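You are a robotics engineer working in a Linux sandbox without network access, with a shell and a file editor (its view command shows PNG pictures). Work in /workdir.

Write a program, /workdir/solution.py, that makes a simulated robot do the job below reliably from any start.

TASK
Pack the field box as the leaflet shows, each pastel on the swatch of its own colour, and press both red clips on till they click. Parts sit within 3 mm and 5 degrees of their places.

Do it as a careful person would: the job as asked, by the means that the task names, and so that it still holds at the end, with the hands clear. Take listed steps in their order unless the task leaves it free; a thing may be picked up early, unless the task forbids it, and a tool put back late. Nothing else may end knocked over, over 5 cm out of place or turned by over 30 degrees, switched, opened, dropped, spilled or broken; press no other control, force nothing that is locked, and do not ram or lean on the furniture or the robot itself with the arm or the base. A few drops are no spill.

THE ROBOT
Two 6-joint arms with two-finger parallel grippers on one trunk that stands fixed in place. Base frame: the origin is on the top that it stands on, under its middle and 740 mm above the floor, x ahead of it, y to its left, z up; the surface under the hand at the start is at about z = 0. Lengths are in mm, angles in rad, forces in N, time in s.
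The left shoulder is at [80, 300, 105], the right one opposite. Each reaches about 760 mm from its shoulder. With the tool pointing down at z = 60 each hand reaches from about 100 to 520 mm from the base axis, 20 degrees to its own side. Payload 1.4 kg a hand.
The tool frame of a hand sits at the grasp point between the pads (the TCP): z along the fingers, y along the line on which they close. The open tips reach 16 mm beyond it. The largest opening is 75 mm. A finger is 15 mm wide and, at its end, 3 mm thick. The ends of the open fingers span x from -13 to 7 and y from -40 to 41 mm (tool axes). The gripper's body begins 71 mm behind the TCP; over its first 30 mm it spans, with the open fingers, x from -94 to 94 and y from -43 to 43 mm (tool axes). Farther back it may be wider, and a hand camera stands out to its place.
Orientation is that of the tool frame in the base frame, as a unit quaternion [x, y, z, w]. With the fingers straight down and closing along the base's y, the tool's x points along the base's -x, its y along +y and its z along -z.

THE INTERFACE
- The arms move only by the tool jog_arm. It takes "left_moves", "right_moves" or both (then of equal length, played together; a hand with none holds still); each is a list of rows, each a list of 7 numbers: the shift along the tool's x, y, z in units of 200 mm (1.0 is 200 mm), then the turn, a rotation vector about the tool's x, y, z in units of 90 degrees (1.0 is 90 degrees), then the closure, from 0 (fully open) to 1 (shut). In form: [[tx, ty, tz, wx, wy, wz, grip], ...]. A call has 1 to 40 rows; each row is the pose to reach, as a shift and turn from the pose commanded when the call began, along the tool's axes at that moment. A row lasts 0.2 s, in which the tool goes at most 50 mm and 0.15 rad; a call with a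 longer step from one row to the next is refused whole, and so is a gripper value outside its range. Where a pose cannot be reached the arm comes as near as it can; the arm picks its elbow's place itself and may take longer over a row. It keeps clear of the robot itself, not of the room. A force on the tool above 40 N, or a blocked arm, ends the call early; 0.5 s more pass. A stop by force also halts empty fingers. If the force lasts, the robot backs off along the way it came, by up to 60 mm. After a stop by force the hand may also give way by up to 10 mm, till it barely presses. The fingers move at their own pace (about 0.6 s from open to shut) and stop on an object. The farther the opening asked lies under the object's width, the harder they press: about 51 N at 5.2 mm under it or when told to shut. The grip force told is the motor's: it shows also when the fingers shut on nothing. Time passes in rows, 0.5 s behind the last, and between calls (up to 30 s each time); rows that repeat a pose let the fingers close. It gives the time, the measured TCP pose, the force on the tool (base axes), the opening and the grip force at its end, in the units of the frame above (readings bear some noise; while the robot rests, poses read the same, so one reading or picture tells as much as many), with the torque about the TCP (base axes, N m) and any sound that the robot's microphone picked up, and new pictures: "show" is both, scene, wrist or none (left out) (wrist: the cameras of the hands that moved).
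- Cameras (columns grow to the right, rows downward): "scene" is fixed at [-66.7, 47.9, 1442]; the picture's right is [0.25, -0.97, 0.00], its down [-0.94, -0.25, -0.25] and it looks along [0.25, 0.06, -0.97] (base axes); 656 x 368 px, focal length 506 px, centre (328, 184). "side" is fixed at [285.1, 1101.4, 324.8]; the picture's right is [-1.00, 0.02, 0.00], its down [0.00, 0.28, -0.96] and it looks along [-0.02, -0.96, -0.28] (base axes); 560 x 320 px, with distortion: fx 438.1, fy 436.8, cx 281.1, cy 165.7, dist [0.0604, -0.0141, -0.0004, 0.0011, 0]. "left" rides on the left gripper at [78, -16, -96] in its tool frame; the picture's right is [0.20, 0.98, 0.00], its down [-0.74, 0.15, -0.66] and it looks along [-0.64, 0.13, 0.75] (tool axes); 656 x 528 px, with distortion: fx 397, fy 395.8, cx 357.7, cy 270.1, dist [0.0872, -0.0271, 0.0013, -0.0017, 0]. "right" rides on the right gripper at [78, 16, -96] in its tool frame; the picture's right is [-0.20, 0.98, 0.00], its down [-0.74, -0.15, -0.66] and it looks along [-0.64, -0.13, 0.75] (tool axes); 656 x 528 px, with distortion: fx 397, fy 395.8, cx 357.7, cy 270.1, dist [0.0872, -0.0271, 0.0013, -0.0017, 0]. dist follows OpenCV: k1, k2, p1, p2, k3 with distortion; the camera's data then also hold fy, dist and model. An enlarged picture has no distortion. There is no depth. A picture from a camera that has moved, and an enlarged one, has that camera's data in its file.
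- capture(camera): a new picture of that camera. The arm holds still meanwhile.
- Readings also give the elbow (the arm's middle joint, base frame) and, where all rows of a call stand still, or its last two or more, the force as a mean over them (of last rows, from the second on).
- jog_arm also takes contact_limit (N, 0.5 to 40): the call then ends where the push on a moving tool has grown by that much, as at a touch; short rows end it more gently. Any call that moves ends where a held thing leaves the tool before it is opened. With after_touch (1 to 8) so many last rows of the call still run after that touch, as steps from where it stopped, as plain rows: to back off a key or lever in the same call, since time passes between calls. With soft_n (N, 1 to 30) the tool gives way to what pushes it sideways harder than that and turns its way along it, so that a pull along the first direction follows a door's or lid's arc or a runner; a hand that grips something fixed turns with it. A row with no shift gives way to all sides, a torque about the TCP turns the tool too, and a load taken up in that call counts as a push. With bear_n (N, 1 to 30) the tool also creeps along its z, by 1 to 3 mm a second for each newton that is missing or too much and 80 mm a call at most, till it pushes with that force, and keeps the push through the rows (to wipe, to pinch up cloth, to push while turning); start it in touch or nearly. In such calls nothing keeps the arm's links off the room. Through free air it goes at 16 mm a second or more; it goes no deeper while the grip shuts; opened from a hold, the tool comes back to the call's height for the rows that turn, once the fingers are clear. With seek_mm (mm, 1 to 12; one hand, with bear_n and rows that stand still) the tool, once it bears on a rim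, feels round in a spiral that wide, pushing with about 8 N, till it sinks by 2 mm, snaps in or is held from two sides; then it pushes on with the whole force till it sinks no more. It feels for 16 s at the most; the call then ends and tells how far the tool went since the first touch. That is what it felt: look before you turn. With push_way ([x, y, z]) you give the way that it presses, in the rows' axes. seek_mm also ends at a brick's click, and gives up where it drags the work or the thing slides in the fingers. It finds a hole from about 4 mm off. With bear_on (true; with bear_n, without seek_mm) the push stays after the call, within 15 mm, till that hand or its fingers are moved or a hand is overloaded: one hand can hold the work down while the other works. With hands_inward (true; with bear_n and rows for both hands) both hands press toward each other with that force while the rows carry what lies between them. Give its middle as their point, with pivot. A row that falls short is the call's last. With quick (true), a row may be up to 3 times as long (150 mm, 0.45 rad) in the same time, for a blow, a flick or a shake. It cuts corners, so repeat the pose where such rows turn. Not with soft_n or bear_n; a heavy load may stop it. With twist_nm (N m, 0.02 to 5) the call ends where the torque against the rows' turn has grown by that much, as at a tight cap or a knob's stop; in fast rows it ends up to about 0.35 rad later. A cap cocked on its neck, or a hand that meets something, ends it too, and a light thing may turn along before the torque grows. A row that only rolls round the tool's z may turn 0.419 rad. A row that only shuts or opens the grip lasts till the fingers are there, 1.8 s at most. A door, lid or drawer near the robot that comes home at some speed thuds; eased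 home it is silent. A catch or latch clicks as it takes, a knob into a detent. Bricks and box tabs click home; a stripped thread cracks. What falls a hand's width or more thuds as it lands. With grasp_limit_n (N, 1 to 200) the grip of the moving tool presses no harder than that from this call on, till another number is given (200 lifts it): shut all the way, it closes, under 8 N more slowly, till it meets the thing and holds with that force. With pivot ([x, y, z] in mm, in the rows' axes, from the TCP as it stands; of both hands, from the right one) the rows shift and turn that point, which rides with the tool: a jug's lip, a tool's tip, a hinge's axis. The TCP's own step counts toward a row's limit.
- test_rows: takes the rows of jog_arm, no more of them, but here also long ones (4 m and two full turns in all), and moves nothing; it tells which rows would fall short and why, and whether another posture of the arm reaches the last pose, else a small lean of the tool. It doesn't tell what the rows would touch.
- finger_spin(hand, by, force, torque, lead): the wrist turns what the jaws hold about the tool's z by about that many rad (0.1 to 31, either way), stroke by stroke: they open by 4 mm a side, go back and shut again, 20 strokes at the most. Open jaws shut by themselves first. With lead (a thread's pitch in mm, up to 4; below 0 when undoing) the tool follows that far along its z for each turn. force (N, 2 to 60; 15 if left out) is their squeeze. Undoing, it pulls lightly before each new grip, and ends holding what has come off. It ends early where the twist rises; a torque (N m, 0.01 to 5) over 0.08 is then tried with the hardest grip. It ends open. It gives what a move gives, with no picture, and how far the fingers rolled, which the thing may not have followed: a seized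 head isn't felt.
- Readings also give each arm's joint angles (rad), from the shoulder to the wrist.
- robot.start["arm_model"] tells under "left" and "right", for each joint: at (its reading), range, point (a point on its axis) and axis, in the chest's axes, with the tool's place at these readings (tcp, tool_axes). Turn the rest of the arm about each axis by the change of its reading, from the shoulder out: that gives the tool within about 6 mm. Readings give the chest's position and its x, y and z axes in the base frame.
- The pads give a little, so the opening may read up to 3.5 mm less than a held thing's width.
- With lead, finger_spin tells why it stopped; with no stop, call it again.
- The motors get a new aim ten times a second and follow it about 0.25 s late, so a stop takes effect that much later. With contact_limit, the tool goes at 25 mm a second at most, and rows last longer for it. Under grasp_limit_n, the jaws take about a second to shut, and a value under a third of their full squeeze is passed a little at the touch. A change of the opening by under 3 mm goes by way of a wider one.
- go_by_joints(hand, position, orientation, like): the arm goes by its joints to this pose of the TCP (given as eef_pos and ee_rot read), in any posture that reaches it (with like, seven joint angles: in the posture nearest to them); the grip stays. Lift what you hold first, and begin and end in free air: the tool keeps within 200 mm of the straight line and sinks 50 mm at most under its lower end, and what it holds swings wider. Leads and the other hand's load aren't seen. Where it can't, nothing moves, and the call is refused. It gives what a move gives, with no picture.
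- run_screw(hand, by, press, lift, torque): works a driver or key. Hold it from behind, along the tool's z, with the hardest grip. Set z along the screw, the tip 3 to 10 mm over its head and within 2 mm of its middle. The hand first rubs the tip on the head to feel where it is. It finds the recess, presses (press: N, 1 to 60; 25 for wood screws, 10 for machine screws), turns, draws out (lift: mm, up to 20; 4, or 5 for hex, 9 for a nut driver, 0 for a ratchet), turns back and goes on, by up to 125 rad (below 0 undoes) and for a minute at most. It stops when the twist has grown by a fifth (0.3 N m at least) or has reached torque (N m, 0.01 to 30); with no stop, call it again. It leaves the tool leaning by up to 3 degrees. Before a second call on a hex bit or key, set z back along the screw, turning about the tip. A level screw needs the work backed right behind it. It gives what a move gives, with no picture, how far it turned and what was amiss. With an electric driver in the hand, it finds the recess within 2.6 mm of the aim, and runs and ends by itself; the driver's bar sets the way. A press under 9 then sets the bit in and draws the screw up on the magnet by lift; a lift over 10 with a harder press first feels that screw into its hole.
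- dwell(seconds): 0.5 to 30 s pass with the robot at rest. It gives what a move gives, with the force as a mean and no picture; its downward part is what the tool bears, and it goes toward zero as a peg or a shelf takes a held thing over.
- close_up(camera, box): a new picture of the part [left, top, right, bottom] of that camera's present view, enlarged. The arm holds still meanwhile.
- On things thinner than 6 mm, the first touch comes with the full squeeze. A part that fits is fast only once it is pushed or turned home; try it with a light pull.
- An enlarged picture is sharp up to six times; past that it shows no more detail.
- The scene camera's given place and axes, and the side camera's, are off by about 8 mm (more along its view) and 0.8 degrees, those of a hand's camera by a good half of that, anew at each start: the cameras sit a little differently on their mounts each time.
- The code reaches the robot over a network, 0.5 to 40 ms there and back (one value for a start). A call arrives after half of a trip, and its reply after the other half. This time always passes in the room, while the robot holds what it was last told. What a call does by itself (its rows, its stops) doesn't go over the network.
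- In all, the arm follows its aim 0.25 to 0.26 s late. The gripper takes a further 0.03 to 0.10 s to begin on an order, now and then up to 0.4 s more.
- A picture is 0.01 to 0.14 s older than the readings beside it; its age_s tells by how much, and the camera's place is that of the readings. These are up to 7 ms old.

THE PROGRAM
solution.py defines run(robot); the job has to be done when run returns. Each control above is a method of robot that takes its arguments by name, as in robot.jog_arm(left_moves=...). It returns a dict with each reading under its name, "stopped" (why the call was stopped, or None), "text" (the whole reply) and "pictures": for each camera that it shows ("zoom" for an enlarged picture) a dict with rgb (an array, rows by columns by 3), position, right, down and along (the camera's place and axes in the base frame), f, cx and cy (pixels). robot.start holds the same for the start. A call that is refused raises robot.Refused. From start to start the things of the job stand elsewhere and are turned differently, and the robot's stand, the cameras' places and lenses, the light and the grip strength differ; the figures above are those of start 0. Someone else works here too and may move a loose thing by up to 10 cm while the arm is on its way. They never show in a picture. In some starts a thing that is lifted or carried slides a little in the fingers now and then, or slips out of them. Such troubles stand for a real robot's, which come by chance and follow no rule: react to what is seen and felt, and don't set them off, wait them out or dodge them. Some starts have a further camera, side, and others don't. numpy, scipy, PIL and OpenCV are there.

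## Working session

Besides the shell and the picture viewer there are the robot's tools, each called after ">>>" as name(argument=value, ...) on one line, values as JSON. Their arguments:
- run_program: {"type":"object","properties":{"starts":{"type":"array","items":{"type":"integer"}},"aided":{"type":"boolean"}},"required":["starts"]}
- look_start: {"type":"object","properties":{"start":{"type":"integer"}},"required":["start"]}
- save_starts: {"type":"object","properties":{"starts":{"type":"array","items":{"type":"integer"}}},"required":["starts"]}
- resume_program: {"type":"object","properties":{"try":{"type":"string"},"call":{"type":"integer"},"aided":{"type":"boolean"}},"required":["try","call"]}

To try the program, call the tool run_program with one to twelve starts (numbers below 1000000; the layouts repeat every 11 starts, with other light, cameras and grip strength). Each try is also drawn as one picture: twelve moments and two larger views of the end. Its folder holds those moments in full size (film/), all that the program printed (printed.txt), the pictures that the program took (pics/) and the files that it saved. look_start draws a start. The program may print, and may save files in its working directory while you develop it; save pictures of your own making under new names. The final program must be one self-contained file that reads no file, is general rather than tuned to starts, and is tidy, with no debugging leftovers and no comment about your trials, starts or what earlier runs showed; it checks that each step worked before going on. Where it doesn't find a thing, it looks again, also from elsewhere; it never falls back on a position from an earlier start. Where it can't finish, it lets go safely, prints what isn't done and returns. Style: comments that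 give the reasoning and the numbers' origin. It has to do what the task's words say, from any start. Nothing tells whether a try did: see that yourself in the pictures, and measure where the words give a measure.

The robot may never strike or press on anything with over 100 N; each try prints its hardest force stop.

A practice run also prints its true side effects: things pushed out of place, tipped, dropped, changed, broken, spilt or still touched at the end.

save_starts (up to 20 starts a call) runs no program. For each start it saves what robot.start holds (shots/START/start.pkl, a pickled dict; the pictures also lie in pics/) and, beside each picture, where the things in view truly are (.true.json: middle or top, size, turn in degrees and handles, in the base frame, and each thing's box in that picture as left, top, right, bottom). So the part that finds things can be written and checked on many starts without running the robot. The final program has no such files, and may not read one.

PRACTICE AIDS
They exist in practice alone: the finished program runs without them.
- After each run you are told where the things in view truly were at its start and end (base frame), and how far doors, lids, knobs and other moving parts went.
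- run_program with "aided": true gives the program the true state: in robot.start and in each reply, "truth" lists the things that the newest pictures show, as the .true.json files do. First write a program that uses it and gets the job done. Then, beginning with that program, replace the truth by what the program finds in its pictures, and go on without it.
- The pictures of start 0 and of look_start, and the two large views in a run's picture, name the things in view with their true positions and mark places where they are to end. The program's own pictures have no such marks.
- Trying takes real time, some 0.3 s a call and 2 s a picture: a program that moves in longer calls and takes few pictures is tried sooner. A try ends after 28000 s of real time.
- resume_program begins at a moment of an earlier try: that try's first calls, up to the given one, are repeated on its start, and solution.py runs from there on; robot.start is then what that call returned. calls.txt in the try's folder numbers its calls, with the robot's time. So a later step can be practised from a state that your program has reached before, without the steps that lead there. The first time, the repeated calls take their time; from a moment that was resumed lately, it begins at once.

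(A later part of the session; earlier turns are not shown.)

View /workdir/v/a.png

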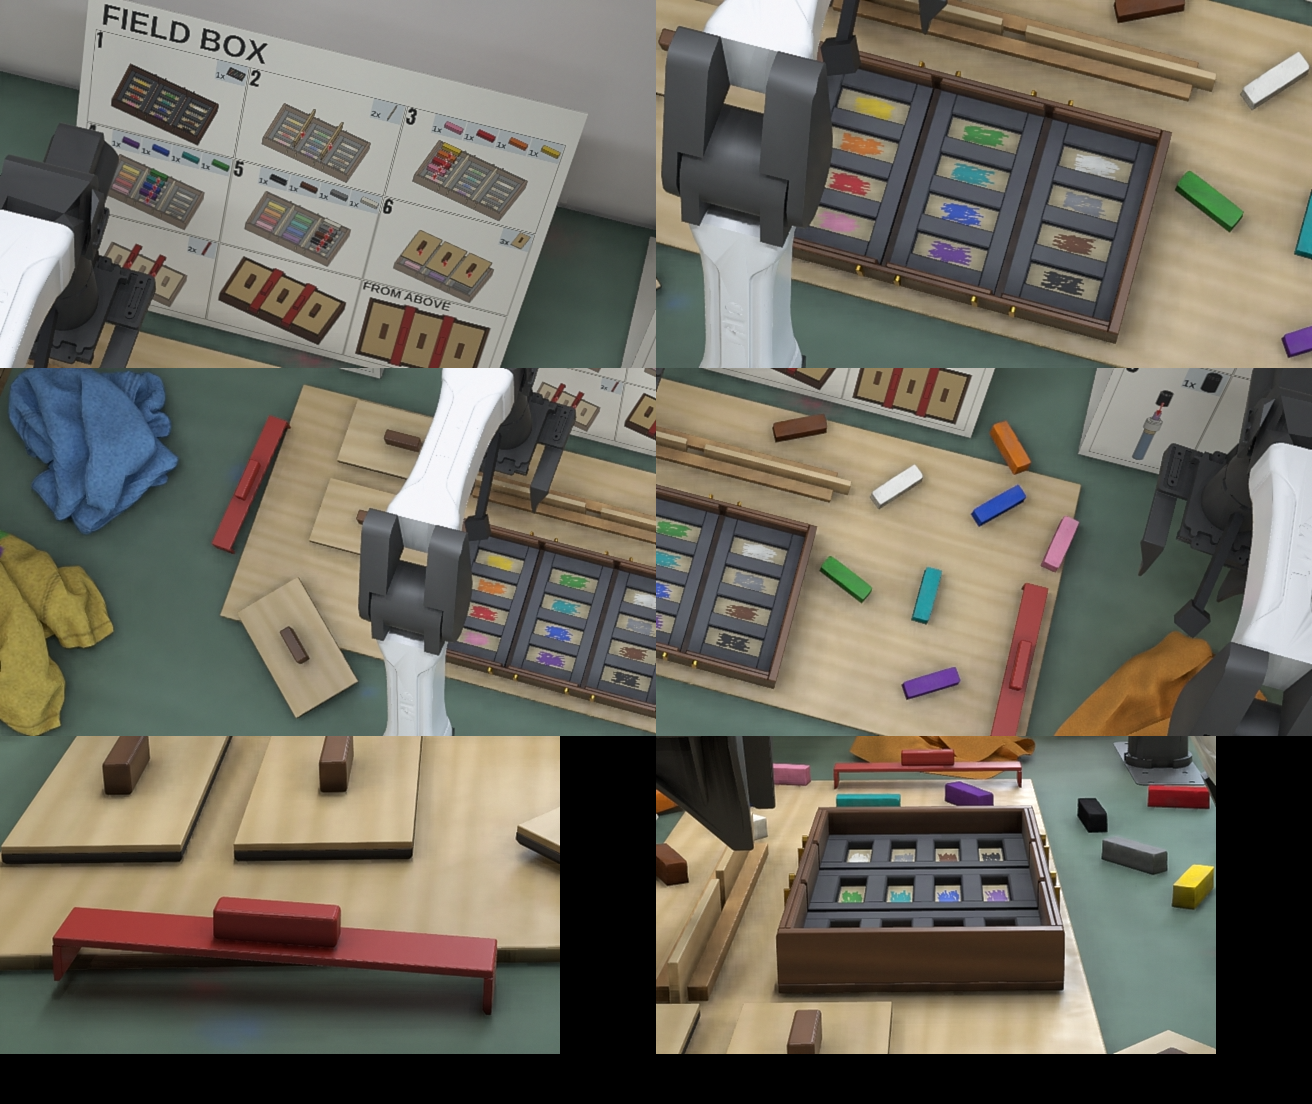

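```bash
cd /workdir; python3 -c "
import json,pickle
for i in range(11):
    s=pickle.load(open(f'shots/{i}/start.pkl','rb'))
    T={}
    for c in ['scene','left','right','side']:
        d=json.load(open(f'shots/{i}/pics/000_{c}.true.json'))
        for t in d['things']: T[(t['name'],tuple(t['centre']))]=t
    print('---',i, s['pictures']['side']['position'])
    for t in T.values():
        print(t['name'][:10],t['centre'],t['yaw'],t['tilt'], {k:v for k,v in t.items() if k not in ('name','centre','yaw','tilt','size','box','foot_top_z')} or '')
"
cat > solution.py <<'E'
import numpy as np, cv2
from scipy.spatial.transform import Rotation as Rot
def run(robot):
    r=robot.start
    r=robot.jog_arm(left_moves=[[0,0,-0.2*k/3,0,0,0,0] for k in range(1,4)])
    print(r['text'])
    r=robot.jog_arm(left_moves=[[0.05*k,0.2*k,0,0,0,0,0] for k in range(1,9)],show='both')
    print(r['text'])
    print(r['truth'])
    for b in ([295,0,385,60],[370,15,460,75],[295,50,385,110],[360,60,450,125],[280,105,380,160],[265,135,325,175],[260,170,340,210],[320,170,380,220]):
        r=robot.close_up(camera='scene',box=b)
    r=robot.close_up(camera='side',box=[170,140,260,230])
    r=robot.close_up(camera='side',box=[130,260,220,315])
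E
```

```text
--- 0 [ 285.1 1101.4  324.8]
field box [297.0, 200.0, 28.0] -90.0 0 
chunky pas [101.0, 142.0, 9.0] -115.0 0 
chunky pas [529.0, -118.0, 13.0] -141.0 10 
chunky pas [68.0, -122.0, 9.0] -10.0 0 
chunky pas [438.0, -190.0, 17.0] 169.0 0 
chunky pas [343.0, 14.0, 17.0] 66.0 0 
chunky pas [348.0, -70.0, 17.0] 179.0 0 
chunky pas [462.0, -120.0, 17.0] -45.0 0 
chunky pas [260.0, -95.0, 17.0] 122.0 0 
chunky pas [454.0, -13.0, 17.0] -41.0 0 
chunky pas [133.0, 61.0, 9.0] 129.0 0 
chunky pas [491.0, 101.0, 17.0] -64.0 0 
chunky pas [153.0, -61.0, 9.0] -86.0 0 
foam-lined [183.0, 495.0, 21.0] -44.0 5 
foam-lined [355.0, 450.0, 22.0] 0.0 0 
foam-lined [463.0, 450.0, 22.0] 0.0 0 
--- 1 [-295.3 -545.8  352.8]
field box [297.0, 200.0, 28.0] -90.0 0 
chunky pas [116.0, 53.0, 9.0] 161.0 0 
chunky pas [655.0, -69.0, 9.0] -120.0 0 
chunky pas [313.0, -8.0, 17.0] -93.0 0 
chunky pas [494.0, 24.0, 17.0] 133.0 0 
chunky pas [475.0, 120.0, 17.0] 69.0 0 
chunky pas [369.0, 22.0, 17.0] -6.0 0 
chunky pas [168.0, -40.0, 9.0] -97.0 0 
chunky pas [177.0, 167.0, 9.0] 105.0 0 
chunky pas [266.0, -1.0, 17.0] 64.0 0 
chunky pas [239.0, -77.0, 17.0] -81.0 0 
chunky pas [576.0, -61.0, 9.0] -17.0 0 
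chunky pas [194.0, -145.0, 16.0] -146.0 17 
foam-lined [177.0, 455.0, 20.0] -131.0 5 
foam-lined [355.0, 450.0, 22.0] 0.0 0 
foam-lined [463.0, 450.0, 22.0] 0.0 0 
--- 2 [-142.7 1360.8  629.3]
field box [239.0, 104.0, 33.0] 176.0 5 
chunky pas [400.0, 111.0, 17.0] -94.0 0 
chunky pas [457.0, -8.0, 17.0] -90.0 0 
chunky pas [553.0, -50.0, 9.0] -180.0 0 
chunky pas [179.0, -132.0, 9.0] 79.0 0 
chunky pas [491.0, 199.0, 17.0] -57.0 0 
chunky pas [330.0, -9.0, 17.0] 80.0 0 
chunky pas [500.0, 36.0, 17.0] 105.0 0 
chunky pas [488.0, -176.0, 17.0] 143.0 0 
chunky pas [256.0, -13.0, 17.0] 48.0 0 
chunky pas [377.0, -72.0, 17.0] -169.0 0 
chunky pas [288.0, -95.0, 17.0] -67.0 0 
chunky pas [473.0, -102.0, 17.0] -150.0 0 
foam-lined [332.0, 281.0, 22.0] 90.0 0 
foam-lined [355.0, 450.0, 22.0] 0.0 0 
foam-lined [463.0, 450.0, 22.0] 0.0 0 
--- 3 [-377.9 -491.4  478. ]
field box [297.0, 200.0, 28.0] -90.0 0 
chunky pas [350.0, -90.0, 17.0] 35.0 0 
chunky pas [177.0, 10.0, 8.0] 88.0 90 
chunky pas [93.0, 147.0, 9.0] -78.0 0 
chunky pas [435.0, -156.0, 17.0] -3.0 0 
chunky pas [348.0, 19.0, 17.0] 150.0 0 
chunky pas [442.0, -100.0, 17.0] -100.0 0 
chunky pas [481.0, 84.0, 17.0] -148.0 0 
chunky pas [319.0, -142.0, 17.0] 1.0 0 
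chunky pas [510.0, -28.0, 17.0] -96.0 0 
chunky pas [148.0, 163.0, 9.0] 77.0 0 
chunky pas [451.0, -8.0, 17.0] 94.0 0 
chunky pas [183.0, -86.0, 14.0] -154.0 11 
foam-lined [176.0, 476.0, 20.0] 13.0 6 
foam-lined [355.0, 450.0, 22.0] 0.0 0 
foam-lined [463.0, 450.0, 22.0] 0.0 0 
--- 4 [-659.5 -736.7  553.1]
field box [297.0, 200.0, 28.0] -90.0 0 
chunky pas [240.0, -107.0, 17.0] -164.0 0 
chunky pas [409.0, 252.0, 17.0] -92.0 0 
chunky pas [114.0, 131.0, 9.0] -18.0 0 
chunky pas [150.0, -80.0, 9.0] -65.0 0 
chunky pas [332.0, -85.0, 17.0] -157.0 0 
chunky pas [603.0, -93.0, 9.0] 68.0 0 
chunky pas [457.0, -1.0, 17.0] -25.0 0 
chunky pas [69.0, -139.0, 9.0] -128.0 0 
chunky pas [248.0, 24.0, 17.0] -159.0 0 
chunky pas [87.0, 51.0, 9.0] 150.0 0 
chunky pas [491.0, 257.0, 17.0] 154.0 0 
chunky pas [450.0, -220.0, 13.0] -135.0 10 
foam-lined [247.0, 450.0, 22.0] 0.0 0 
foam-lined [355.0, 450.0, 22.0] 0.0 0 
foam-lined [463.0, 450.0, 22.0] 0.0 0 
--- 5 [-314.7 1373.5  373.7]
field box [297.0, 200.0, 28.0] -90.0 0 
chunky pas [43.0, 119.0, 9.0] 89.0 0 
chunky pas [457.0, -8.0, 17.0] -90.0 0 
chunky pas [342.0, -90.0, 17.0] -48.0 0 
chunky pas [90.0, -114.0, 9.0] 127.0 0 
chunky pas [605.0, -55.0, 9.0] 9.0 0 
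chunky pas [280.0, -31.0, 17.0] -51.0 0 
chunky pas [201.0, -13.0, 17.0] -24.0 0 
chunky pas [445.0, -178.0, 17.0] 52.0 0 
chunky pas [529.0, -101.0, 13.0] 176.0 10 
chunky pas [488.0, 72.0, 17.0] 76.0 0 
chunky pas [468.0, 148.0, 17.0] 96.0 0 
chunky pas [110.0, 154.0, 9.0] 129.0 0 
foam-lined [162.0, 469.0, 20.0] -61.0 4 
foam-lined [355.0, 450.0, 22.0] 0.0 0 
foam-lined [463.0, 450.0, 22.0] 0.0 0 
--- 6 [-379.7  831.1  419. ]
field box [297.0, 200.0, 28.0] -90.0 0 
chunky pas [383.0, 10.0, 17.0] -139.0 0 
chunky pas [494.0, -4.0, 17.0] -84.0 0 
chunky pas [620.0, -113.0, 9.0] -81.0 0 
chunky pas [452.0, -198.0, 17.0] -108.0 0 
chunky pas [281.0, -14.0, 17.0] -109.0 0 
chunky pas [375.0, -100.0, 17.0] 78.0 0 
chunky pas [281.0, -114.0, 17.0] 54.0 0 
chunky pas [157.0, 106.0, 9.0] -122.0 0 
chunky pas [478.0, 77.0, 17.0] -133.0 0 
chunky pas [126.0, 2.0, 9.0] 27.0 0 
chunky pas [110.0, -128.0, 9.0] -143.0 0 
chunky pas [221.0, -9.0, 17.0] 26.0 0 
foam-lined [190.0, 473.0, 21.0] -78.0 5 
foam-lined [355.0, 450.0, 22.0] 0.0 0 
foam-lined [463.0, 450.0, 22.0] 0.0 0 
--- 7 [-629.8 -716.9  569.2]
field box [297.0, 200.0, 28.0] -90.0 0 
chunky pas [291.0, -2.0, 17.0] -23.0 0 
chunky pas [477.0, 9.0, 17.0] -90.0 0 
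chunky pas [495.0, 98.0, 17.0] 145.0 0 
chunky pas [110.0, 73.0, 9.0] -106.0 0 
chunky pas [572.0, -89.0, 9.0] 114.0 0 
chunky pas [401.0, -53.0, 17.0] 67.0 0 
chunky pas [318.0, -74.0, 17.0] -35.0 0 
chunky pas [484.0, 159.0, 17.0] -156.0 0 
chunky pas [244.0, -135.0, 17.0] -46.0 0 
chunky pas [95.0, -6.0, 9.0] -22.0 0 
chunky pas [488.0, -161.0, 17.0] -92.0 0 
chunky pas [118.0, 168.0, 9.0] -63.0 0 
foam-lined [168.0, 454.0, 19.0] 14.0 5 
foam-lined [355.0, 450.0, 22.0] 0.0 0 
foam-lined [463.0, 450.0, 22.0] 0.0 0 
--- 8 [  46.9 1145.6  387.3]
field box [297.0, 200.0, 28.0] -90.0 0 
chunky pas [413.0, -194.0, 17.0] 87.0 0 
chunky pas [595.0, -106.0, 9.0] -109.0 0 
chunky pas [219.0, -25.0, 17.0] -166.0 0 
chunky pas [471.0, -92.0, 17.0] 148.0 0 
chunky pas [166.0, -121.0, 9.0] 15.0 0 
chunky pas [366.0, -3.0, 17.0] -58.0 0 
chunky pas [459.0, -6.0, 17.0] -7.0 0 
chunky pas [35.0, -149.0, 9.0] 170.0 0 
chunky pas [464.0, -148.0, 17.0] -22.0 0 
chunky pas [302.0, -93.0, 17.0] -5.0 0 
chunky pas [140.0, 216.0, 9.0] -38.0 0 
chunky pas [74.0, 75.0, 9.0] 168.0 0 
foam-lined [228.0, 585.0, 22.0] 159.0 0 
foam-lined [355.0, 450.0, 22.0] 0.0 0 
foam-lined [463.0, 450.0, 22.0] 0.0 0 
--- 9 [ 339.1 1873.4  503.2]
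field box [297.0, 200.0, 28.0] -90.0 0 
chunky pas [393.0, -10.0, 17.0] 156.0 0 
chunky pas [485.0, 157.0, 17.0] -164.0 0 
chunky pas [145.0, 190.0, 9.0] -58.0 0 
chunky pas [126.0, -85.0, 9.0] 172.0 0 
chunky pas [521.0, -156.0, 14.0] 166.0 12 
chunky pas [450.0, -38.0, 17.0] 92.0 0 
chunky pas [307.0, -35.0, 17.0] 9.0 0 
chunky pas [563.0, -89.0, 9.0] -37.0 0 
chunky pas [105.0, 73.0, 9.0] 75.0 0 
chunky pas [450.0, -198.0, 17.0] -113.0 0 
chunky pas [479.0, 59.0, 17.0] -58.0 0 
chunky pas [166.0, -28.0, 9.0] 144.0 0 
foam-lined [189.0, 494.0, 21.0] -56.0 5 
foam-lined [355.0, 450.0, 22.0] 0.0 0 
foam-lined [463.0, 450.0, 22.0] 0.0 0 
--- 10 [-773.7 1418.3  789. ]
field box [297.0, 200.0, 28.0] -90.0 0 
chunky pas [494.0, 220.0, 17.0] -172.0 0 
chunky pas [454.0, -55.0, 17.0] -43.0 0 
chunky pas [485.0, 151.0, 17.0] -133.0 0 
chunky pas [477.0, 57.0, 17.0] -131.0 0 
chunky pas [227.0, -7.0, 17.0] 85.0 0 
chunky pas [381.0, -88.0, 17.0] 41.0 0 
chunky pas [467.0, -168.0, 17.0] -170.0 0 
chunky pas [108.0, 2.0, 9.0] 85.0 0 
chunky pas [136.0, 102.0, 9.0] 64.0 0 
chunky pas [346.0, -29.0, 17.0] 13.0 0 
chunky pas [138.0, -64.0, 9.0] 23.0 0 
chunky pas [177.0, -126.0, 13.0] -139.0 10 
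foam-lined [172.0, 488.0, 20.0] 90.0 5 
foam-lined [355.0, 450.0, 22.0] 0.0 0 
foam-lined [463.0, 450.0, 22.0] 0.0 0 
```

>>> run_program(starts=[0], aided=true)

```text
start 0: the program ran to its end; ended at 3 s after 12 calls; force stops 0; side effects: none; picture: runs/003_start0/film.png
truly, at the start (base frame, mm): field box middle [297.0, 200.0, 28.0], turned -90.0 degrees; chunky pastel middle [101.0, 142.0, 9.0], turned -115.0 degrees; chunky pastel middle [529.0, -118.0, 13.0], turned -141.0 degrees; chunky pastel middle [68.0, -122.0, 9.0], turned -10.0 degrees; chunky pastel middle [438.0, -190.0, 17.0], turned 169.0 degrees; chunky pastel middle [343.0, 14.0, 17.0], turned 66.0 degrees; chunky pastel middle [348.0, -70.0, 17.0], turned 179.0 degrees; chunky pastel middle [462.0, -120.0, 17.0], turned -45.0 degrees; chunky pastel middle [260.0, -95.0, 17.0], turned 122.0 degrees; chunky pastel middle [454.0, -13.0, 17.0], turned -41.0 degrees; chunky pastel middle [133.0, 61.0, 9.0], turned 129.0 degrees; chunky pastel middle [491.0, 101.0, 17.0], turned -64.0 degrees; chunky pastel middle [153.0, -61.0, 9.0], turned -86.0 degrees; foam-lined cover middle [183.0, 495.0, 21.0], turned -44.0 degrees; foam-lined cover middle [355.0, 450.0, 22.0], turned 0.0 degrees; foam-lined cover middle [463.0, 450.0, 22.0], turned 0.0 degrees
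truly, at the end (base frame, mm): field box middle [297.0, 200.0, 28.0], turned -90.0 degrees; chunky pastel middle [101.0, 142.0, 9.0], turned -115.0 degrees; chunky pastel middle [529.0, -118.0, 13.0], turned -141.0 degrees; chunky pastel middle [68.0, -122.0, 9.0], turned -10.0 degrees; chunky pastel middle [438.0, -190.0, 17.0], turned 169.0 degrees; chunky pastel middle [343.0, 14.0, 17.0], turned 66.0 degrees; chunky pastel middle [348.0, -70.0, 17.0], turned 179.0 degrees; chunky pastel middle [462.0, -120.0, 17.0], turned -45.0 degrees; chunky pastel middle [260.0, -95.0, 17.0], turned 122.0 degrees; chunky pastel middle [454.0, -13.0, 17.0], turned -41.0 degrees; chunky pastel middle [133.0, 61.0, 9.0], turned 129.0 degrees; chunky pastel middle [491.0, 101.0, 17.0], turned -64.0 degrees; chunky pastel middle [153.0, -61.0, 9.0], turned -86.0 degrees; foam-lined cover middle [183.0, 495.0, 21.0], turned -44.0 degrees; foam-lined cover middle [355.0, 450.0, 22.0], turned 0.0 degrees; foam-lined cover middle [463.0, 450.0, 22.0], turned 0.0 degrees
ht_joint angles: [0.007, 0.461, 0.0, 1.283, 1.426, 1.567, 0.003]
right_elbow: [198.6, -299.1, 338.7]
left joints allow a turn about the tool's z of: [1.396, -0.175]
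chest position: [0.0, 0.1, 104.9]
chest axes: [[1.0, 0.0001, 0.0], [-0.0001, 1.0, 0.0], [0.0, 0.0, 1.0]]
[{'name': 'field box', 'centre': [297.0, 200.0, 28.0], 'size': [288.0, 176.0, 40.0], 'yaw': -90.0, 'tilt': 0, 'foot_top_z': [8.0, 48.0]}, {'name': 'chunky pastel', 'centre': [101.0, 142.0, 9.0], 'size': [56.0, 17.0, 17.0], 'yaw': -115.0, 'tilt': 0, 'foot_top_z': [0.0, 17.0]}, {'name': 'chunky pastel', 'centre': [529.0, -118.0, 13.0], 'size': [56.0, 17.0, 17.0], 'yaw': -141.0, 'tilt': 10, 'foot_top_z': [0.0, 27.0]}, {'name': 'chunky pastel', 'centre': [68.0, -122.0, 9.0], 'size': [56.0, 17.0, 17.0], 'yaw': -10.0, 'tilt': 0, 'foot_top_z': [0.0, 17.0]}, {'name': 'chunky pastel', 'centre': [438.0, -190.0, 17.0], 'size': [56.0, 17.0, 17.0], 'yaw': 169.0, 'tilt': 0, 'foot_top_z': [8.0, 25.0]}, {'name': 'chunky pastel', 'centre': [343.0, 14.0, 17.0], 'size': [56.0, 17.0, 17.0], 'yaw': 66.0, 'tilt': 0, 'foot_top_z': [8.0, 25.0]}, {'name': 'chunky pastel', 'centre': [348.0, -70.0, 17.0], 'size': [56.0, 17.0, 17.0], 'yaw': 179.0, 'tilt': 0, 'foot_top_z': [8.0, 25.0]}, {'name': 'chunky pastel', 'centre': [462.0, -120.0, 17.0], 'size': [56.0, 17.0, 17.0], 'yaw': -45.0, 'tilt': 0, 'foot_top_z': [8.0, 25.0]}, {'name': 'chunky pastel', 'centre': [260.0, -95.0, 17.0], 'size': [56.0, 17.0, 17.0], 'yaw': 122.0, 'tilt': 0, 'foot_top_z': [8.0, 25.0]}, {'name': 'chunky pastel', 'centre': [454.0, -13.0, 17.0], 'size': [56.0, 17.0, 17.0], 'yaw': -41.0, 'tilt': 0, 'foot_top_z': [8.0, 25.0]}, {'name': 'chunky pastel', 'centre': [133.0, 61.0, 9.0], 'size': [56.0, 17.0, 17.0], 'yaw': 129.0, 'tilt': 0, 'foot_top_z': [0.0, 17.0]}, {'name': 'chunky pastel', 'centre': [491.0, 101.0, 17.0], 'size': [56.0, 17.0, 17.0], 'yaw': -64.0, 'tilt': 0, 'foot_top_z': [8.0, 25.0]}, {'name': 'chunky pastel', 'centre':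 [153.0, -61.0, 9.0], 'size': [56.0, 17.0, 17.0], 'yaw': -86.0, 'tilt': 0, 'foot_top_z': [0.0, 17.0]}, {'name': 'foam-lined cover', 'centre': [183.0, 495.0, 21.0], 'size': [84.0, 148.0, 28.0], 'yaw': -44.0, 'tilt': 5, 'foot_top_z': [0.0, 42.0]}, {'name': 'foam-lined cover', 'centre': [355.0, 450.0, 22.0], 'size': [84.0, 148.0, 28.0], 'yaw': 0.0, 'tilt': 0, 'foot_top_z': [8.0, 36.0]}, {'name': 'foam-lined cover', 'centre': [463.0, 450.0, 22.0], 'size': [84.0, 148.0, 28.0], 'yaw': 0.0, 'tilt': 0, 'foot_top_z': [8.0, 36.0]}]
```

```bash
cd /workdir; cut -c1-300 runs/003_start0/printed.txt; cat > mont.py <<'E'
import cv2,glob,numpy as np,sys
# usage: mont.py out cols scale files...
out=sys.argv[1]; cols=int(sys.argv[2]); sc=float(sys.argv[3]); f=sys.argv[4:]
ims=[cv2.imread(x) for x in f]
H=max(i.shape[0] for i in ims); W=max(i.shape[1] for i in ims)
def pad(i,n):
    o=np.zeros((H,W,3),np.uint8); o[:i.shape[0],:i.shape[1]]=i
    o=cv2.resize(o,None,fx=sc,fy=sc,interpolation=cv2.INTER_AREA if sc<1 else cv2.INTER_CUBIC)
    cv2.putText(o,n.split('/')[-1][:-4],(3,14),0,0.5,(0,255,255),1); return o
ims=[pad(i,n) for i,n in zip(ims,f)]
while len(ims)%cols: ims.append(ims[0]*0)
cv2.imwrite(out,np.vstack([np.hstack(ims[r:r+cols]) for r in range(0,len(ims),cols)]))
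E
ls runs/003_start0/pics/*png; python3 mont.py v/a.png 2 1 $(ls runs/003_start0/pics/*zoom.png | head -4);python3 mont.py v/b.png 2 1 $(ls runs/003_start0/pics/*zoom.png | tail -6)
```

```text
time_s: 1.3
left_eef_pos: [398.2, 297.6, 148.1]
left_ee_rot: [-0.002, 1.0, -0.002, -0.007]
left_contact_force: [3.5, -0.6, 1.7]
left_moment: [-0.01, 0.02, 0.01]
left_grip_width: 75.0
left_gripper_force: 0.1
left_joint angles: [0.003, 0.461, 0.0, 1.166, 1.529, 1.567, 0.007]
left_elbow: [196.0, 297.2, 340.1]
left hand out of reach, approached as far as the arm can: row 3 (row 3: joint 4 at its end (1 is at the shoulder); short by 5.0 mm and 0.0 rad)
right_eef_pos: [398.7, -296.8, 119.4]
right_ee_rot: [-0.002, 1.0, 0.002, -0.014]
right_contact_force: [0.7, 0.6, 0.5]
right_moment: [0.02, -0.03, 0.0]
right_grip_width: 75.0
right_gripper_force: 0.0
right_joint angles: [0.007, 0.461, 0.0, 1.283, 1.424, 1.567, 0.002]
right_elbow: [196.2, -299.6, 342.0]
left joints allow a turn about the tool's z of: [2.094, -2.094]
chest position: [0.0, 0.1, 104.9]
chest axes: [[1.0, 0.0, 0.0], [0.0, 1.0, 0.0], [0.0, 0.0, 1.0]]
time_s: 3.0
left_eef_pos: [342.2, 518.3, 145.4]
left_ee_rot: [-0.003, 1.0, 0.0, -0.003]
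left_contact_force: [-3.0, -2.2, -2.0]
left_moment: [-0.02, -0.06, 0.01]
left_grip_width: 75.0
left_gripper_force: 0.0
left_joint angles: [-0.588, 0.499, 0.0, 1.119, 1.531, 1.576, -0.583]
left_elbow: [180.9, 380.1, 334.5]
left hand out of reach, approached as far as the arm can: row 6 (row 6: joint 4 at its end (1 is at the shoulder); short by 21.0 mm and 0.0 rad)
right_eef_pos: [398.7, -296.4, 119.4]
right_ee_rot: [-0.003, 1.0, 0.002, -0.014]
right_contact_force: [-0.4, -0.4, -0.9]
right_moment: [-0.01, 0.01, 0.01]
right_grip_width: 75.0
right_gripper_force: 0.0
right_joint angles: [0.007, 0.461, 0.0, 1.283, 1.426, 1.567, 0.003]
right_elbow: [198.6, -299.1, 338.7]
left joints allow a turn about the tool's z of: [1.396, -0.175]
chest position: [0.0, 0.1, 104.9]
chest axes: [[1.0, 0.0001, 0.0], [-0.0001, 1.0, 0.0], [0.0, 0.0, 1.0]]
[{'name': 'field box', 'centre': [297.0, 200.0, 28.0], 'size': [288.0, 176.0, 40.0], 'yaw': -90.0, 'tilt': 0, 'foot_top_z': [8.0, 48.0]}, {'name': 'chunky pastel', 'centre': [101.0, 142.0, 9.0], 'size': [56.0, 17.0, 17.0], 'yaw': -115.0, 'tilt': 0, 'foot_top_z': [0.0, 17.0]}, {'name': 'chunky pastel
runs/003_start0/pics/000_left.png
runs/003_start0/pics/000_right.png
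runs/003_start0/pics/000_scene.png
runs/003_start0/pics/000_side.png
runs/003_start0/pics/002_left.png
runs/003_start0/pics/002_scene.png
runs/003_start0/pics/003_zoom.png
runs/003_start0/pics/004_zoom.png
runs/003_start0/pics/005_zoom.png
runs/003_start0/pics/006_zoom.png
runs/003_start0/pics/007_zoom.png
runs/003_start0/pics/008_zoom.png
runs/003_start0/pics/009_zoom.png
runs/003_start0/pics/010_zoom.png
runs/003_start0/pics/011_zoom.png
runs/003_start0/pics/012_zoom.png
```

View /workdir/v/a.png

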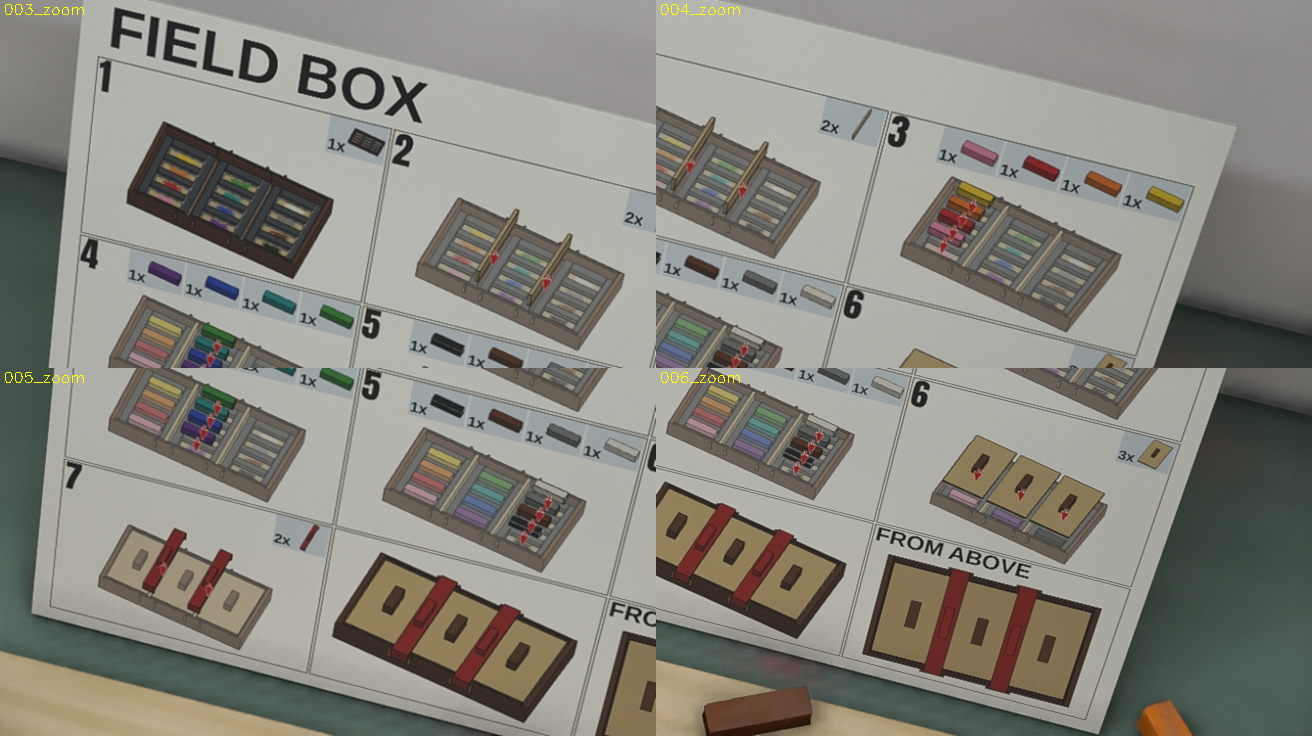

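View /workdir/v/b.png

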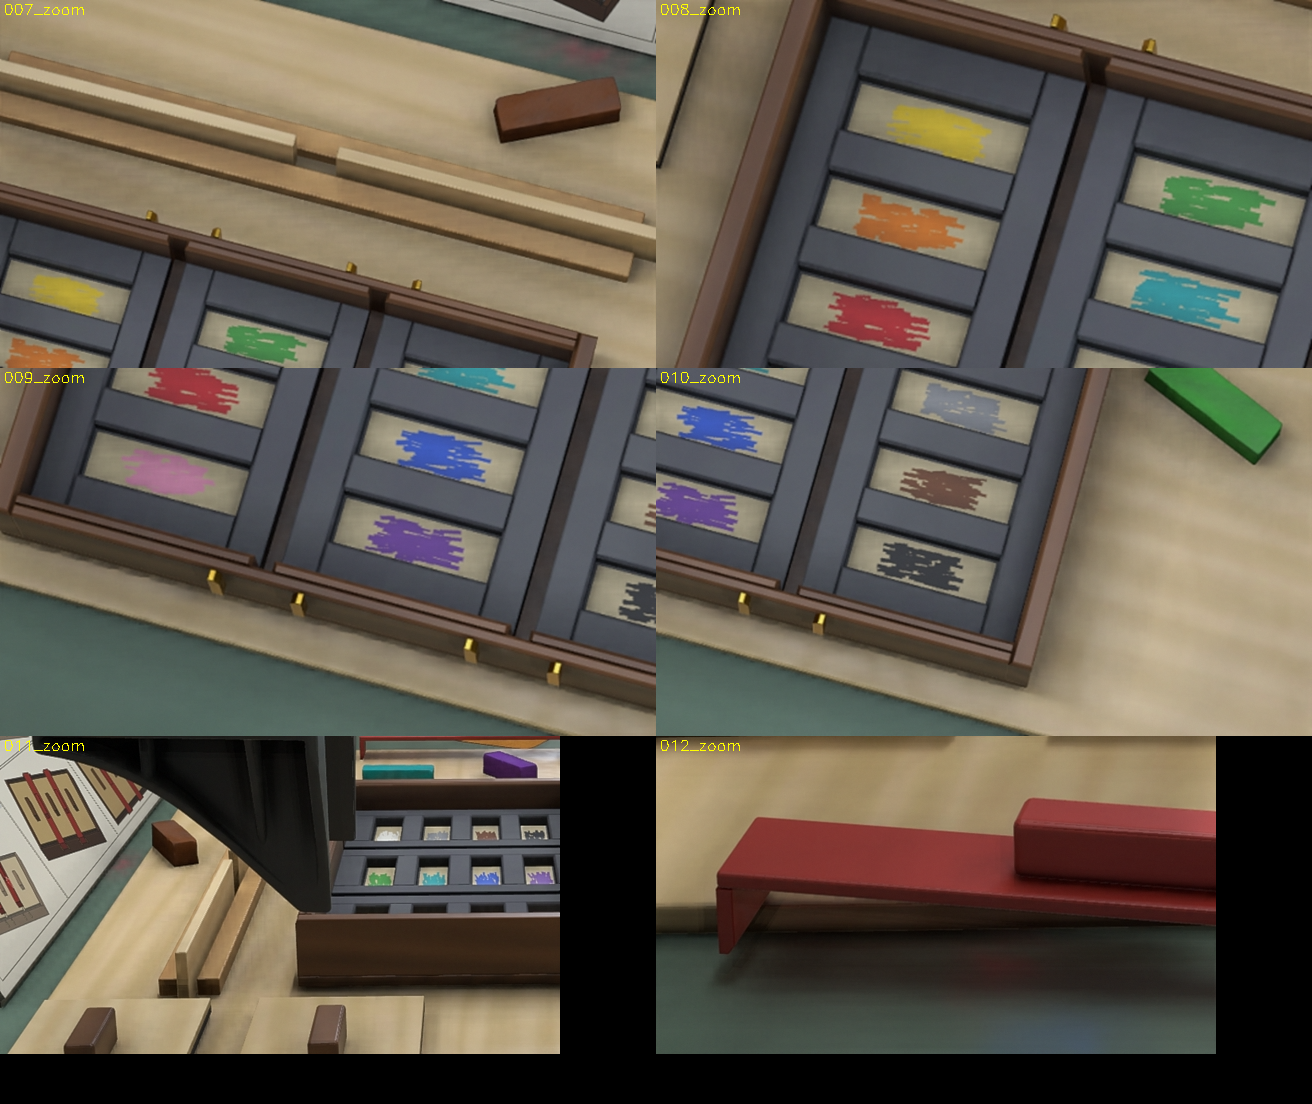

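```bash
cd /workdir; mkdir -p dev; cat > dev/k0.py <<'E'
import pickle,numpy as np
from scipy.spatial.transform import Rotation as Rot
np.set_printoptions(precision=2,suppress=True,linewidth=150)
for i in [0,1,2,6]:
  s=pickle.load(open(f'shots/{i}/start.pkl','rb'))
  for h in ['left','right']:
    m=s['arm_model'][h]
    idx=[0,1,3,4,5,6]
    at=np.array(m['at'])[idx]; P=np.array(m['point'])[idx]+s['chest position']; A=np.array(m['axis'])[idx]
    # bring to q = (0,0,pi/2,0,pi/2,0)
    q=np.array([0,0,np.pi/2,np.pi/2,np.pi/2,0])
    T=np.eye(4); out=[]
    for p,a,d in zip(P,A,q-at):
        out.append(((T@np.r_[p,1])[:3],T[:3,:3]@a))
        R=Rot.from_rotvec(a/np.linalg.norm(a)*d).as_matrix(); M=np.eye(4); M[:3,:3]=R; M[:3,3]=p-R@p
        T=T@M
    print(i,h,'tcp',(T@np.r_[np.array(m['tcp'])+s['chest position'],1])[:3], (T[:3,:3]@np.array(m['tool_axes']).T).ravel(), np.array(m['tcp'])+s['chest position']-s[h+'_eef_pos'])
    if i==0:
      for o in out: print('   ',*o)
E
python3 dev/k0.py; ls runs/003_start0/film
```

```text
0 left tcp [280.96 300.15 188.63] [-1. -0. -0. -0.  1. -0.  0.  0. -1.] [-0.1  0.2 -0.1]
    [ 60.  300.1  64. ] [ 0.  0. -1.]
    [ 80.   300.12 104.9 ] [-0.  1.  0.]
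    [ 79.97 300.07 368.88] [-0.  1. -0.]
    [324.98 300.12 428.96] [-0.  1. -0.]
    [364.46 300.14 354.93] [ 1.  0. -0.]
    [324.96 300.13 319.64] [0. 0. 1.]
0 right tcp [ 280.96 -299.87  188.64] [-1. -0. -0. -0.  1. -0.  0. -0. -1.] [-0.2  0.  -0.1]
    [  60.  -299.9   64. ] [0. 0. 1.]
    [  80.   -299.83  104.9 ] [-0.  1.  0.]
    [  80.05 -299.89  368.94] [-0.  1. -0.]
    [ 324.99 -299.82  428.94] [-0.  1. -0.]
    [ 364.53 -299.86  354.9 ] [-1. -0.  0.]
    [ 324.98 -299.84  319.6 ] [-0. -0. -1.]
1 left tcp [281.01 299.88 188.74] [-1.  0.  0.  0.  1.  0. -0.  0. -1.] [0.  0.  0.2]
1 right tcp [ 280.99 -300.12  188.7 ] [-1.  0.  0.  0.  1.  0. -0.  0. -1.] [ 0.  -0.1 -0.1]
2 left tcp [280.97 299.91 188.59] [-1. -0. -0.  0.  1.  0.  0. -0. -1.] [ 0.  -0.1 -0.3]
2 right tcp [ 281.   -300.05  188.62] [-1. -0. -0. -0.  1.  0.  0.  0. -1.] [-0.1  0.1 -0.3]
6 left tcp [280.87 299.9  188.74] [-1.  0. -0.  0.  1.  0.  0.  0. -1.] [ 0.  -0.2  0. ]
6 right tcp [ 280.93 -300.13  188.79] [-1.  0.  0.  0.  1. -0. -0. -0. -1.] [-0.1 -0.2 -0.1]
00_0s.png
01_0s.png
02_0s.png
03_3s.png
04_3s.png
05_3s.png
06_3s.png
07_3s.png
08_3s.png
09_3s.png
10_3s.png
11_3s.png
```

View /workdir/runs/003_start0/film.png

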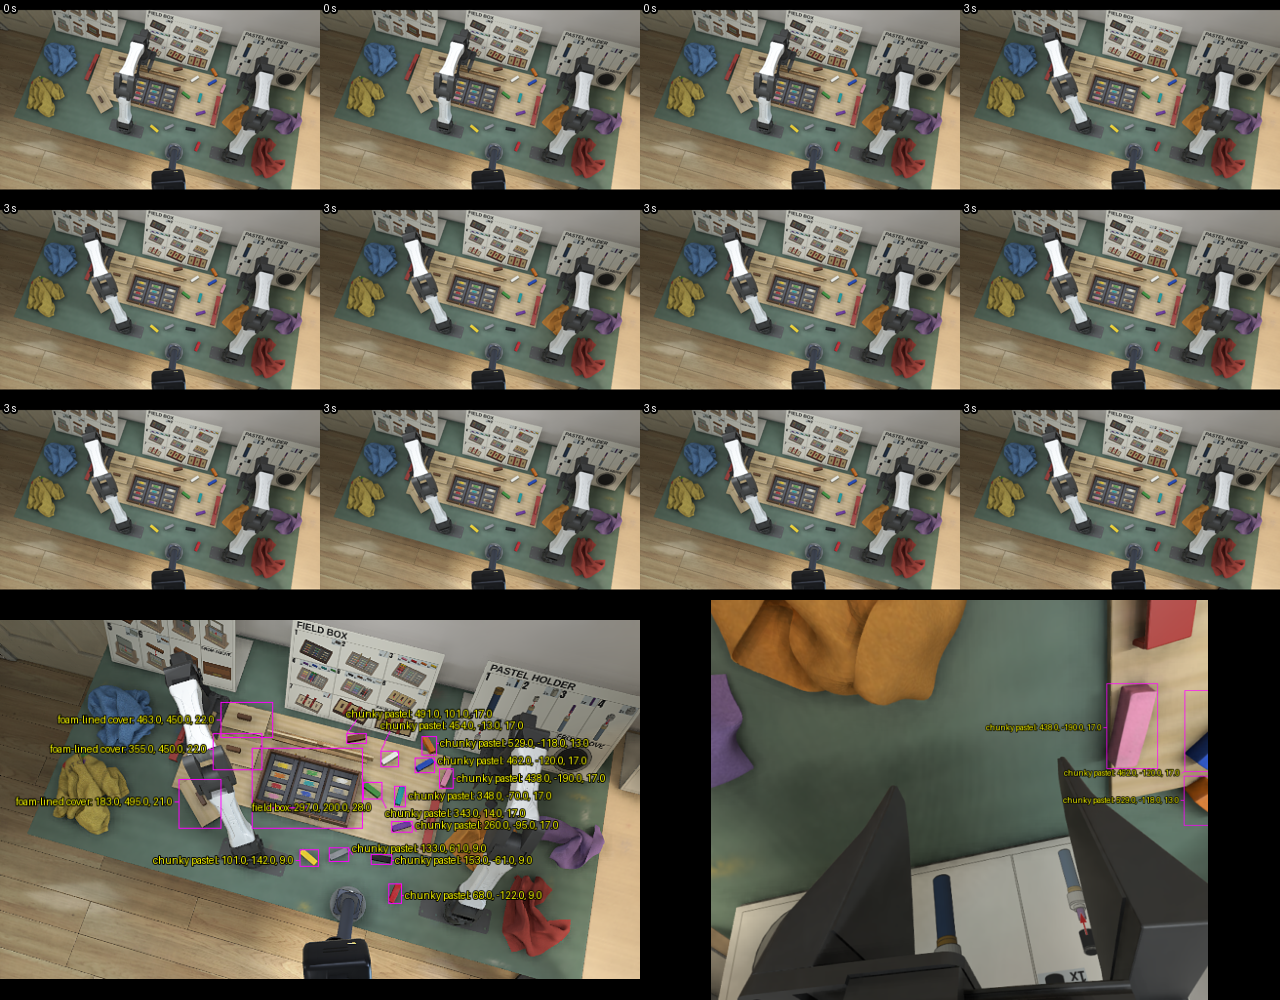

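```bash
cd /workdir; cat > dev/kin.py <<'E'
import numpy as np, cv2
from scipy.spatial.transform import Rotation as Rot

def rot(v): return cv2.Rodrigues(np.asarray(v,float))[0]
def rotvec(R): return Rot.from_matrix(R).as_rotvec()
def pose(R=np.eye(3),p=(0,0,0)):
    T=np.eye(4); T[:3,:3]=R; T[:3,3]=p; return T
def inv(T): return pose(T[:3,:3].T,-T[:3,:3].T@T[:3,3])
def app(T,P): return np.asarray(P,float)@T[:3,:3].T+T[:3,3]
DOWN=np.diag([-1.,1.,-1.])
QREF=np.array([0,0,np.pi/2,np.pi/2,np.pi/2,0])
LO=np.array([-2.583,-1.536,0.035,-1.536,0.035,-2.059]); HI=np.array([3.019,2.059,3.054,1.536,3.107,2.059])
SG={'left':1,'right':-1}
def chain(h):
    s=SG[h]; y=300*s
    P=np.array([[60,y,64],[80,y,105],[80,y,369],[325,y,429],[325,y,355],[325,y,355]],float)
    A=np.array([[0,0,-s],[0,1,0],[0,1,0],[0,1,0],[s,0,0],[0,0,s]],float)
    return P,A,pose(DOWN,(281,y,188.7))
def fk(h,q,full=False):
    P,A,M=chain(h); T=np.eye(4); Ts=[]; ax=[]
    for p,a,d in zip(P,A,np.asarray(q)-QREF):
        ax.append((app(T,p),T[:3,:3]@a))
        R=rot(a*d); T=T@pose(R,p-R@p); Ts.append(T)
    return (T@M,Ts,ax) if full else T@M
def ik(h,T):
    s=SG[h]; R=T[:3,:3]
    W=T[:3,3]-44*R[:,0]-166.3*R[:,2]-[60,300*s,105]
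    az=np.arctan2(W[1],W[0])
    M=rot([0,0,-az])@R@DOWN
    # M = Ry(phi) Rx(b) Rz(c)
    b=np.arcsin(np.clip(-M[1,2],-1,1)); phi=np.arctan2(M[0,2],M[2,2]); c=np.arctan2(M[1,0],M[1,1])
    r=np.hypot(W[0],W[1])-20+74*np.sin(phi); z=W[2]+74*np.cos(phi)
    L1,L2=264.,np.hypot(245,60); d=np.hypot(r,z)
    k=(L1*L1+L2*L2-d*d)/(2*L1*L2)
    if abs(k)>1: return None
    q2=np.arctan2(r,z)-np.arccos((L1*L1+d*d-L2*L2)/(2*L1*d))
    q3=np.pi-np.arccos(k)+np.arctan2(60,245)
    return np.array([-s*az,q2,q3,phi-q2-q3+np.pi,np.pi/2+s*b,s*c])
def margin(q): return -9 if q is None else min((q-LO).min(),(HI-q).min())
def tool(p,yaw=0,tilt=(0,0,0)):
    return pose(rot(np.radians(tilt))@rot([0,0,np.radians(yaw)])@DOWN,p)
def read_pose(r,h): return pose(Rot.from_quat(r[h+'_ee_rot']).as_matrix(),r[h+'_eef_pos'])
def read_q(r,h): return np.array(r[h+'_joint angles'])[[0,1,3,4,5,6]]
E
cat > dev/mv.py <<'E'
import pickle
class Rig:
    def __init__(s,robot):
        s.robot=robot; s.r=robot.start; s.cmd={}; s.grip={'left':0,'right':0}; s.log=[]
    def rec(s,tag,r,h=None):
        s.r=r
        s.log.append(dict(tag=tag,h=h,cmd={k:v.copy() for k,v in s.cmd.items()},r=r)); return r
    def save(s):
        pickle.dump(s.log,open('log.pkl','wb'))
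    def sync(s,h,T):
        r=s.robot.go_by_joints(hand=h,position=list(T[:3,3]),orientation=list(Rot.from_matrix(T[:3,:3]).as_quat()))
        s.cmd[h]=T; return s.rec('sync',r,h)
    def go(s,h,Ts,step=40,hold=0,tag='go',**kw):
        if not isinstance(Ts,list): Ts=[Ts]
        path=[]; A=s.cmd[h]
        for T in Ts:
            w=rotvec(A[:3,:3].T@T[:3,:3]); d=T[:3,3]-A[:3,3]
            n=int(max(1,np.ceil(np.linalg.norm(d)/step),np.ceil(np.linalg.norm(w)/0.14)))
            path+=[pose(A[:3,:3]@rot(w*k/n),A[:3,3]+d*k/n) for k in range(1,n+1)]; A=T
        path+=[A]*hold
        m=min(margin(ik(h,T)) for T in path)
        if m<0: print('MARGIN',tag,m)
        for i in range(0,len(path),40):
            C=inv(s.cmd[h]); rows=[]
            for T in path[i:i+40]:
                D=C@T; rows.append([*(D[:3,3]/200),*(rotvec(D[:3,:3])/(np.pi/2)),s.grip[h]])
            r=s.robot.jog_arm(**{h+'_moves':[[float(x) for x in w] for w in rows]},**kw)
            s.cmd[h]=path[i:i+40][-1]
            s.rec(tag,r,h)
            if r['stopped']: print('STOP',tag,r['stopped']); break
        return r
    def pic(s,h,tag='pic'):
        return s.rec(tag,s.robot.capture(camera=h),h)
    def zoom(s,h,box,tag='zoom'):
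        r=s.robot.close_up(camera=h,box=box); s.log.append(dict(tag=tag,h=h,cmd=dict(s.cmd),r=r)); return r
E
python3 - <<'E'
import sys; sys.path.insert(0,'dev')
from kin import *
import pickle
np.set_printoptions(precision=3,suppress=True,linewidth=150)
s=pickle.load(open('shots/0/start.pkl','rb'))
for h in SG:
    q=read_q(s,h); print(fk(h,q)[:3,3],s[h+'_eef_pos'],ik(h,read_pose(s,h))-q)
    for k in range(3):
        q=np.random.uniform(LO,HI)*0.5+[0,.3,.5,.5,.5,0]; print(ik(h,fk(h,q))-q)
for yaw in (0,90,179):
  for z in (15,50,100,140,170):
    ok=[r for r in range(0,700,5) if (lambda q: q is not None and margin(np.r_[q[:5],0])>0.02)(ik('left',tool((60+r,300,z),yaw)))]
    print(yaw,z,(min(ok),max(ok)) if ok else None)
for tilt in (10,20,30,40,50,60):
  for yaw in (0,90):
    ok=[r for r in range(0,800,5) if margin(ik('left',tool((60+r,300,15),yaw,(0,-tilt,0))))>0.02]
    print('tilt',tilt,yaw,min(ok),max(ok))
E
```

```text
[397.531 297.373 112.733] [397.6, 297.1, 112.7] [ 0.001  0.001 -0.001  0.001 -0.     0.001]
[ 0. -0.  0. -0. -0.  0.]
[ 0.  0. -0. -0.  0.  0.]
[-0.  0. -0.  0.  0. -0.]
[ 398.293 -296.913  119.368] [398.6, -296.9, 119.5] [-0.     0.001 -0.002  0.001 -0.     0.001]
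[ 0. -0.  0.  0.  0.  0.]
[ 0. -0.  0. -0.  0.  0.]
[ 0. -0.  0. -0.  0.  0.]
0 15 (0, 465)
0 50 (0, 445)
0 100 (40, 405)
0 140 (95, 355)
0 170 (175, 275)
90 15 (0, 505)
90 50 (0, 490)
90 100 (75, 450)
90 140 (130, 395)
90 170 (215, 315)
179 15 (70, 550)
179 50 (90, 535)
179 100 (130, 495)
179 140 (185, 440)
179 170 (260, 360)
tilt 10 0 0 510
tilt 10 90 0 550
tilt 20 0 20 550
tilt 20 90 0 595
tilt 30 0 60 595
tilt 30 90 20 640
tilt 40 0 110 640
tilt 40 90 40 680
tilt 50 0 155 680
tilt 50 90 65 710
tilt 60 0 265 715
tilt 60 90 80 740
```

```bash
cd /workdir; cat > dev/e1.py <<'E'
def run(robot):
    g=Rig(robot); h='left'
    g.sync(h,tool((380,300,125)))
    g.go(h,tool((380,300,125)),hold=1)
    V=[((330,300,120),0),((330,200,120),0),((330,110,120),0),((250,200,130),0),
       ((300,200,130),90),((300,280,130),90),((230,280,130),90),((360,280,130),90),((300,120,130),45),
       ((300,200,130),-90),((300,120,130),-90),((360,200,130),-90),((230,200,130),-90),
       ((440,280,90),90),((440,180,90),-90),((430,260,85),0),((420,130,80),-20),
       ((380,450,100),0),((380,450,100),90),((340,620,100),45),((300,600,100),90),((330,640,80),-20)]
    for p,y in V:
        T=tool(p,y)
        if margin(ik(h,T))<0.01: print('skip',p,y,ik(h,T)); continue
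        g.go(h,T,hold=1)
        r=g.pic(h)
        D=inv(T)@read_pose(r,h)
        print(p,y,np.round(np.array(r[h+'_eef_pos'])-p,1),np.round(np.degrees(rotvec(D[:3,:3])),1),r[h+'_contact_force'])
    g.go(h,tool((300,450,130),0))
    for c in (0.25,0.5,0.75,1.0):
        g.grip[h]=c
        g.go(h,g.cmd[h],hold=3); r=g.pic(h,'grip'); print(r['left_grip_width'])
    g.save()
E
cat dev/kin.py dev/mv.py dev/e1.py > solution.py
```

```text
(no output)
```

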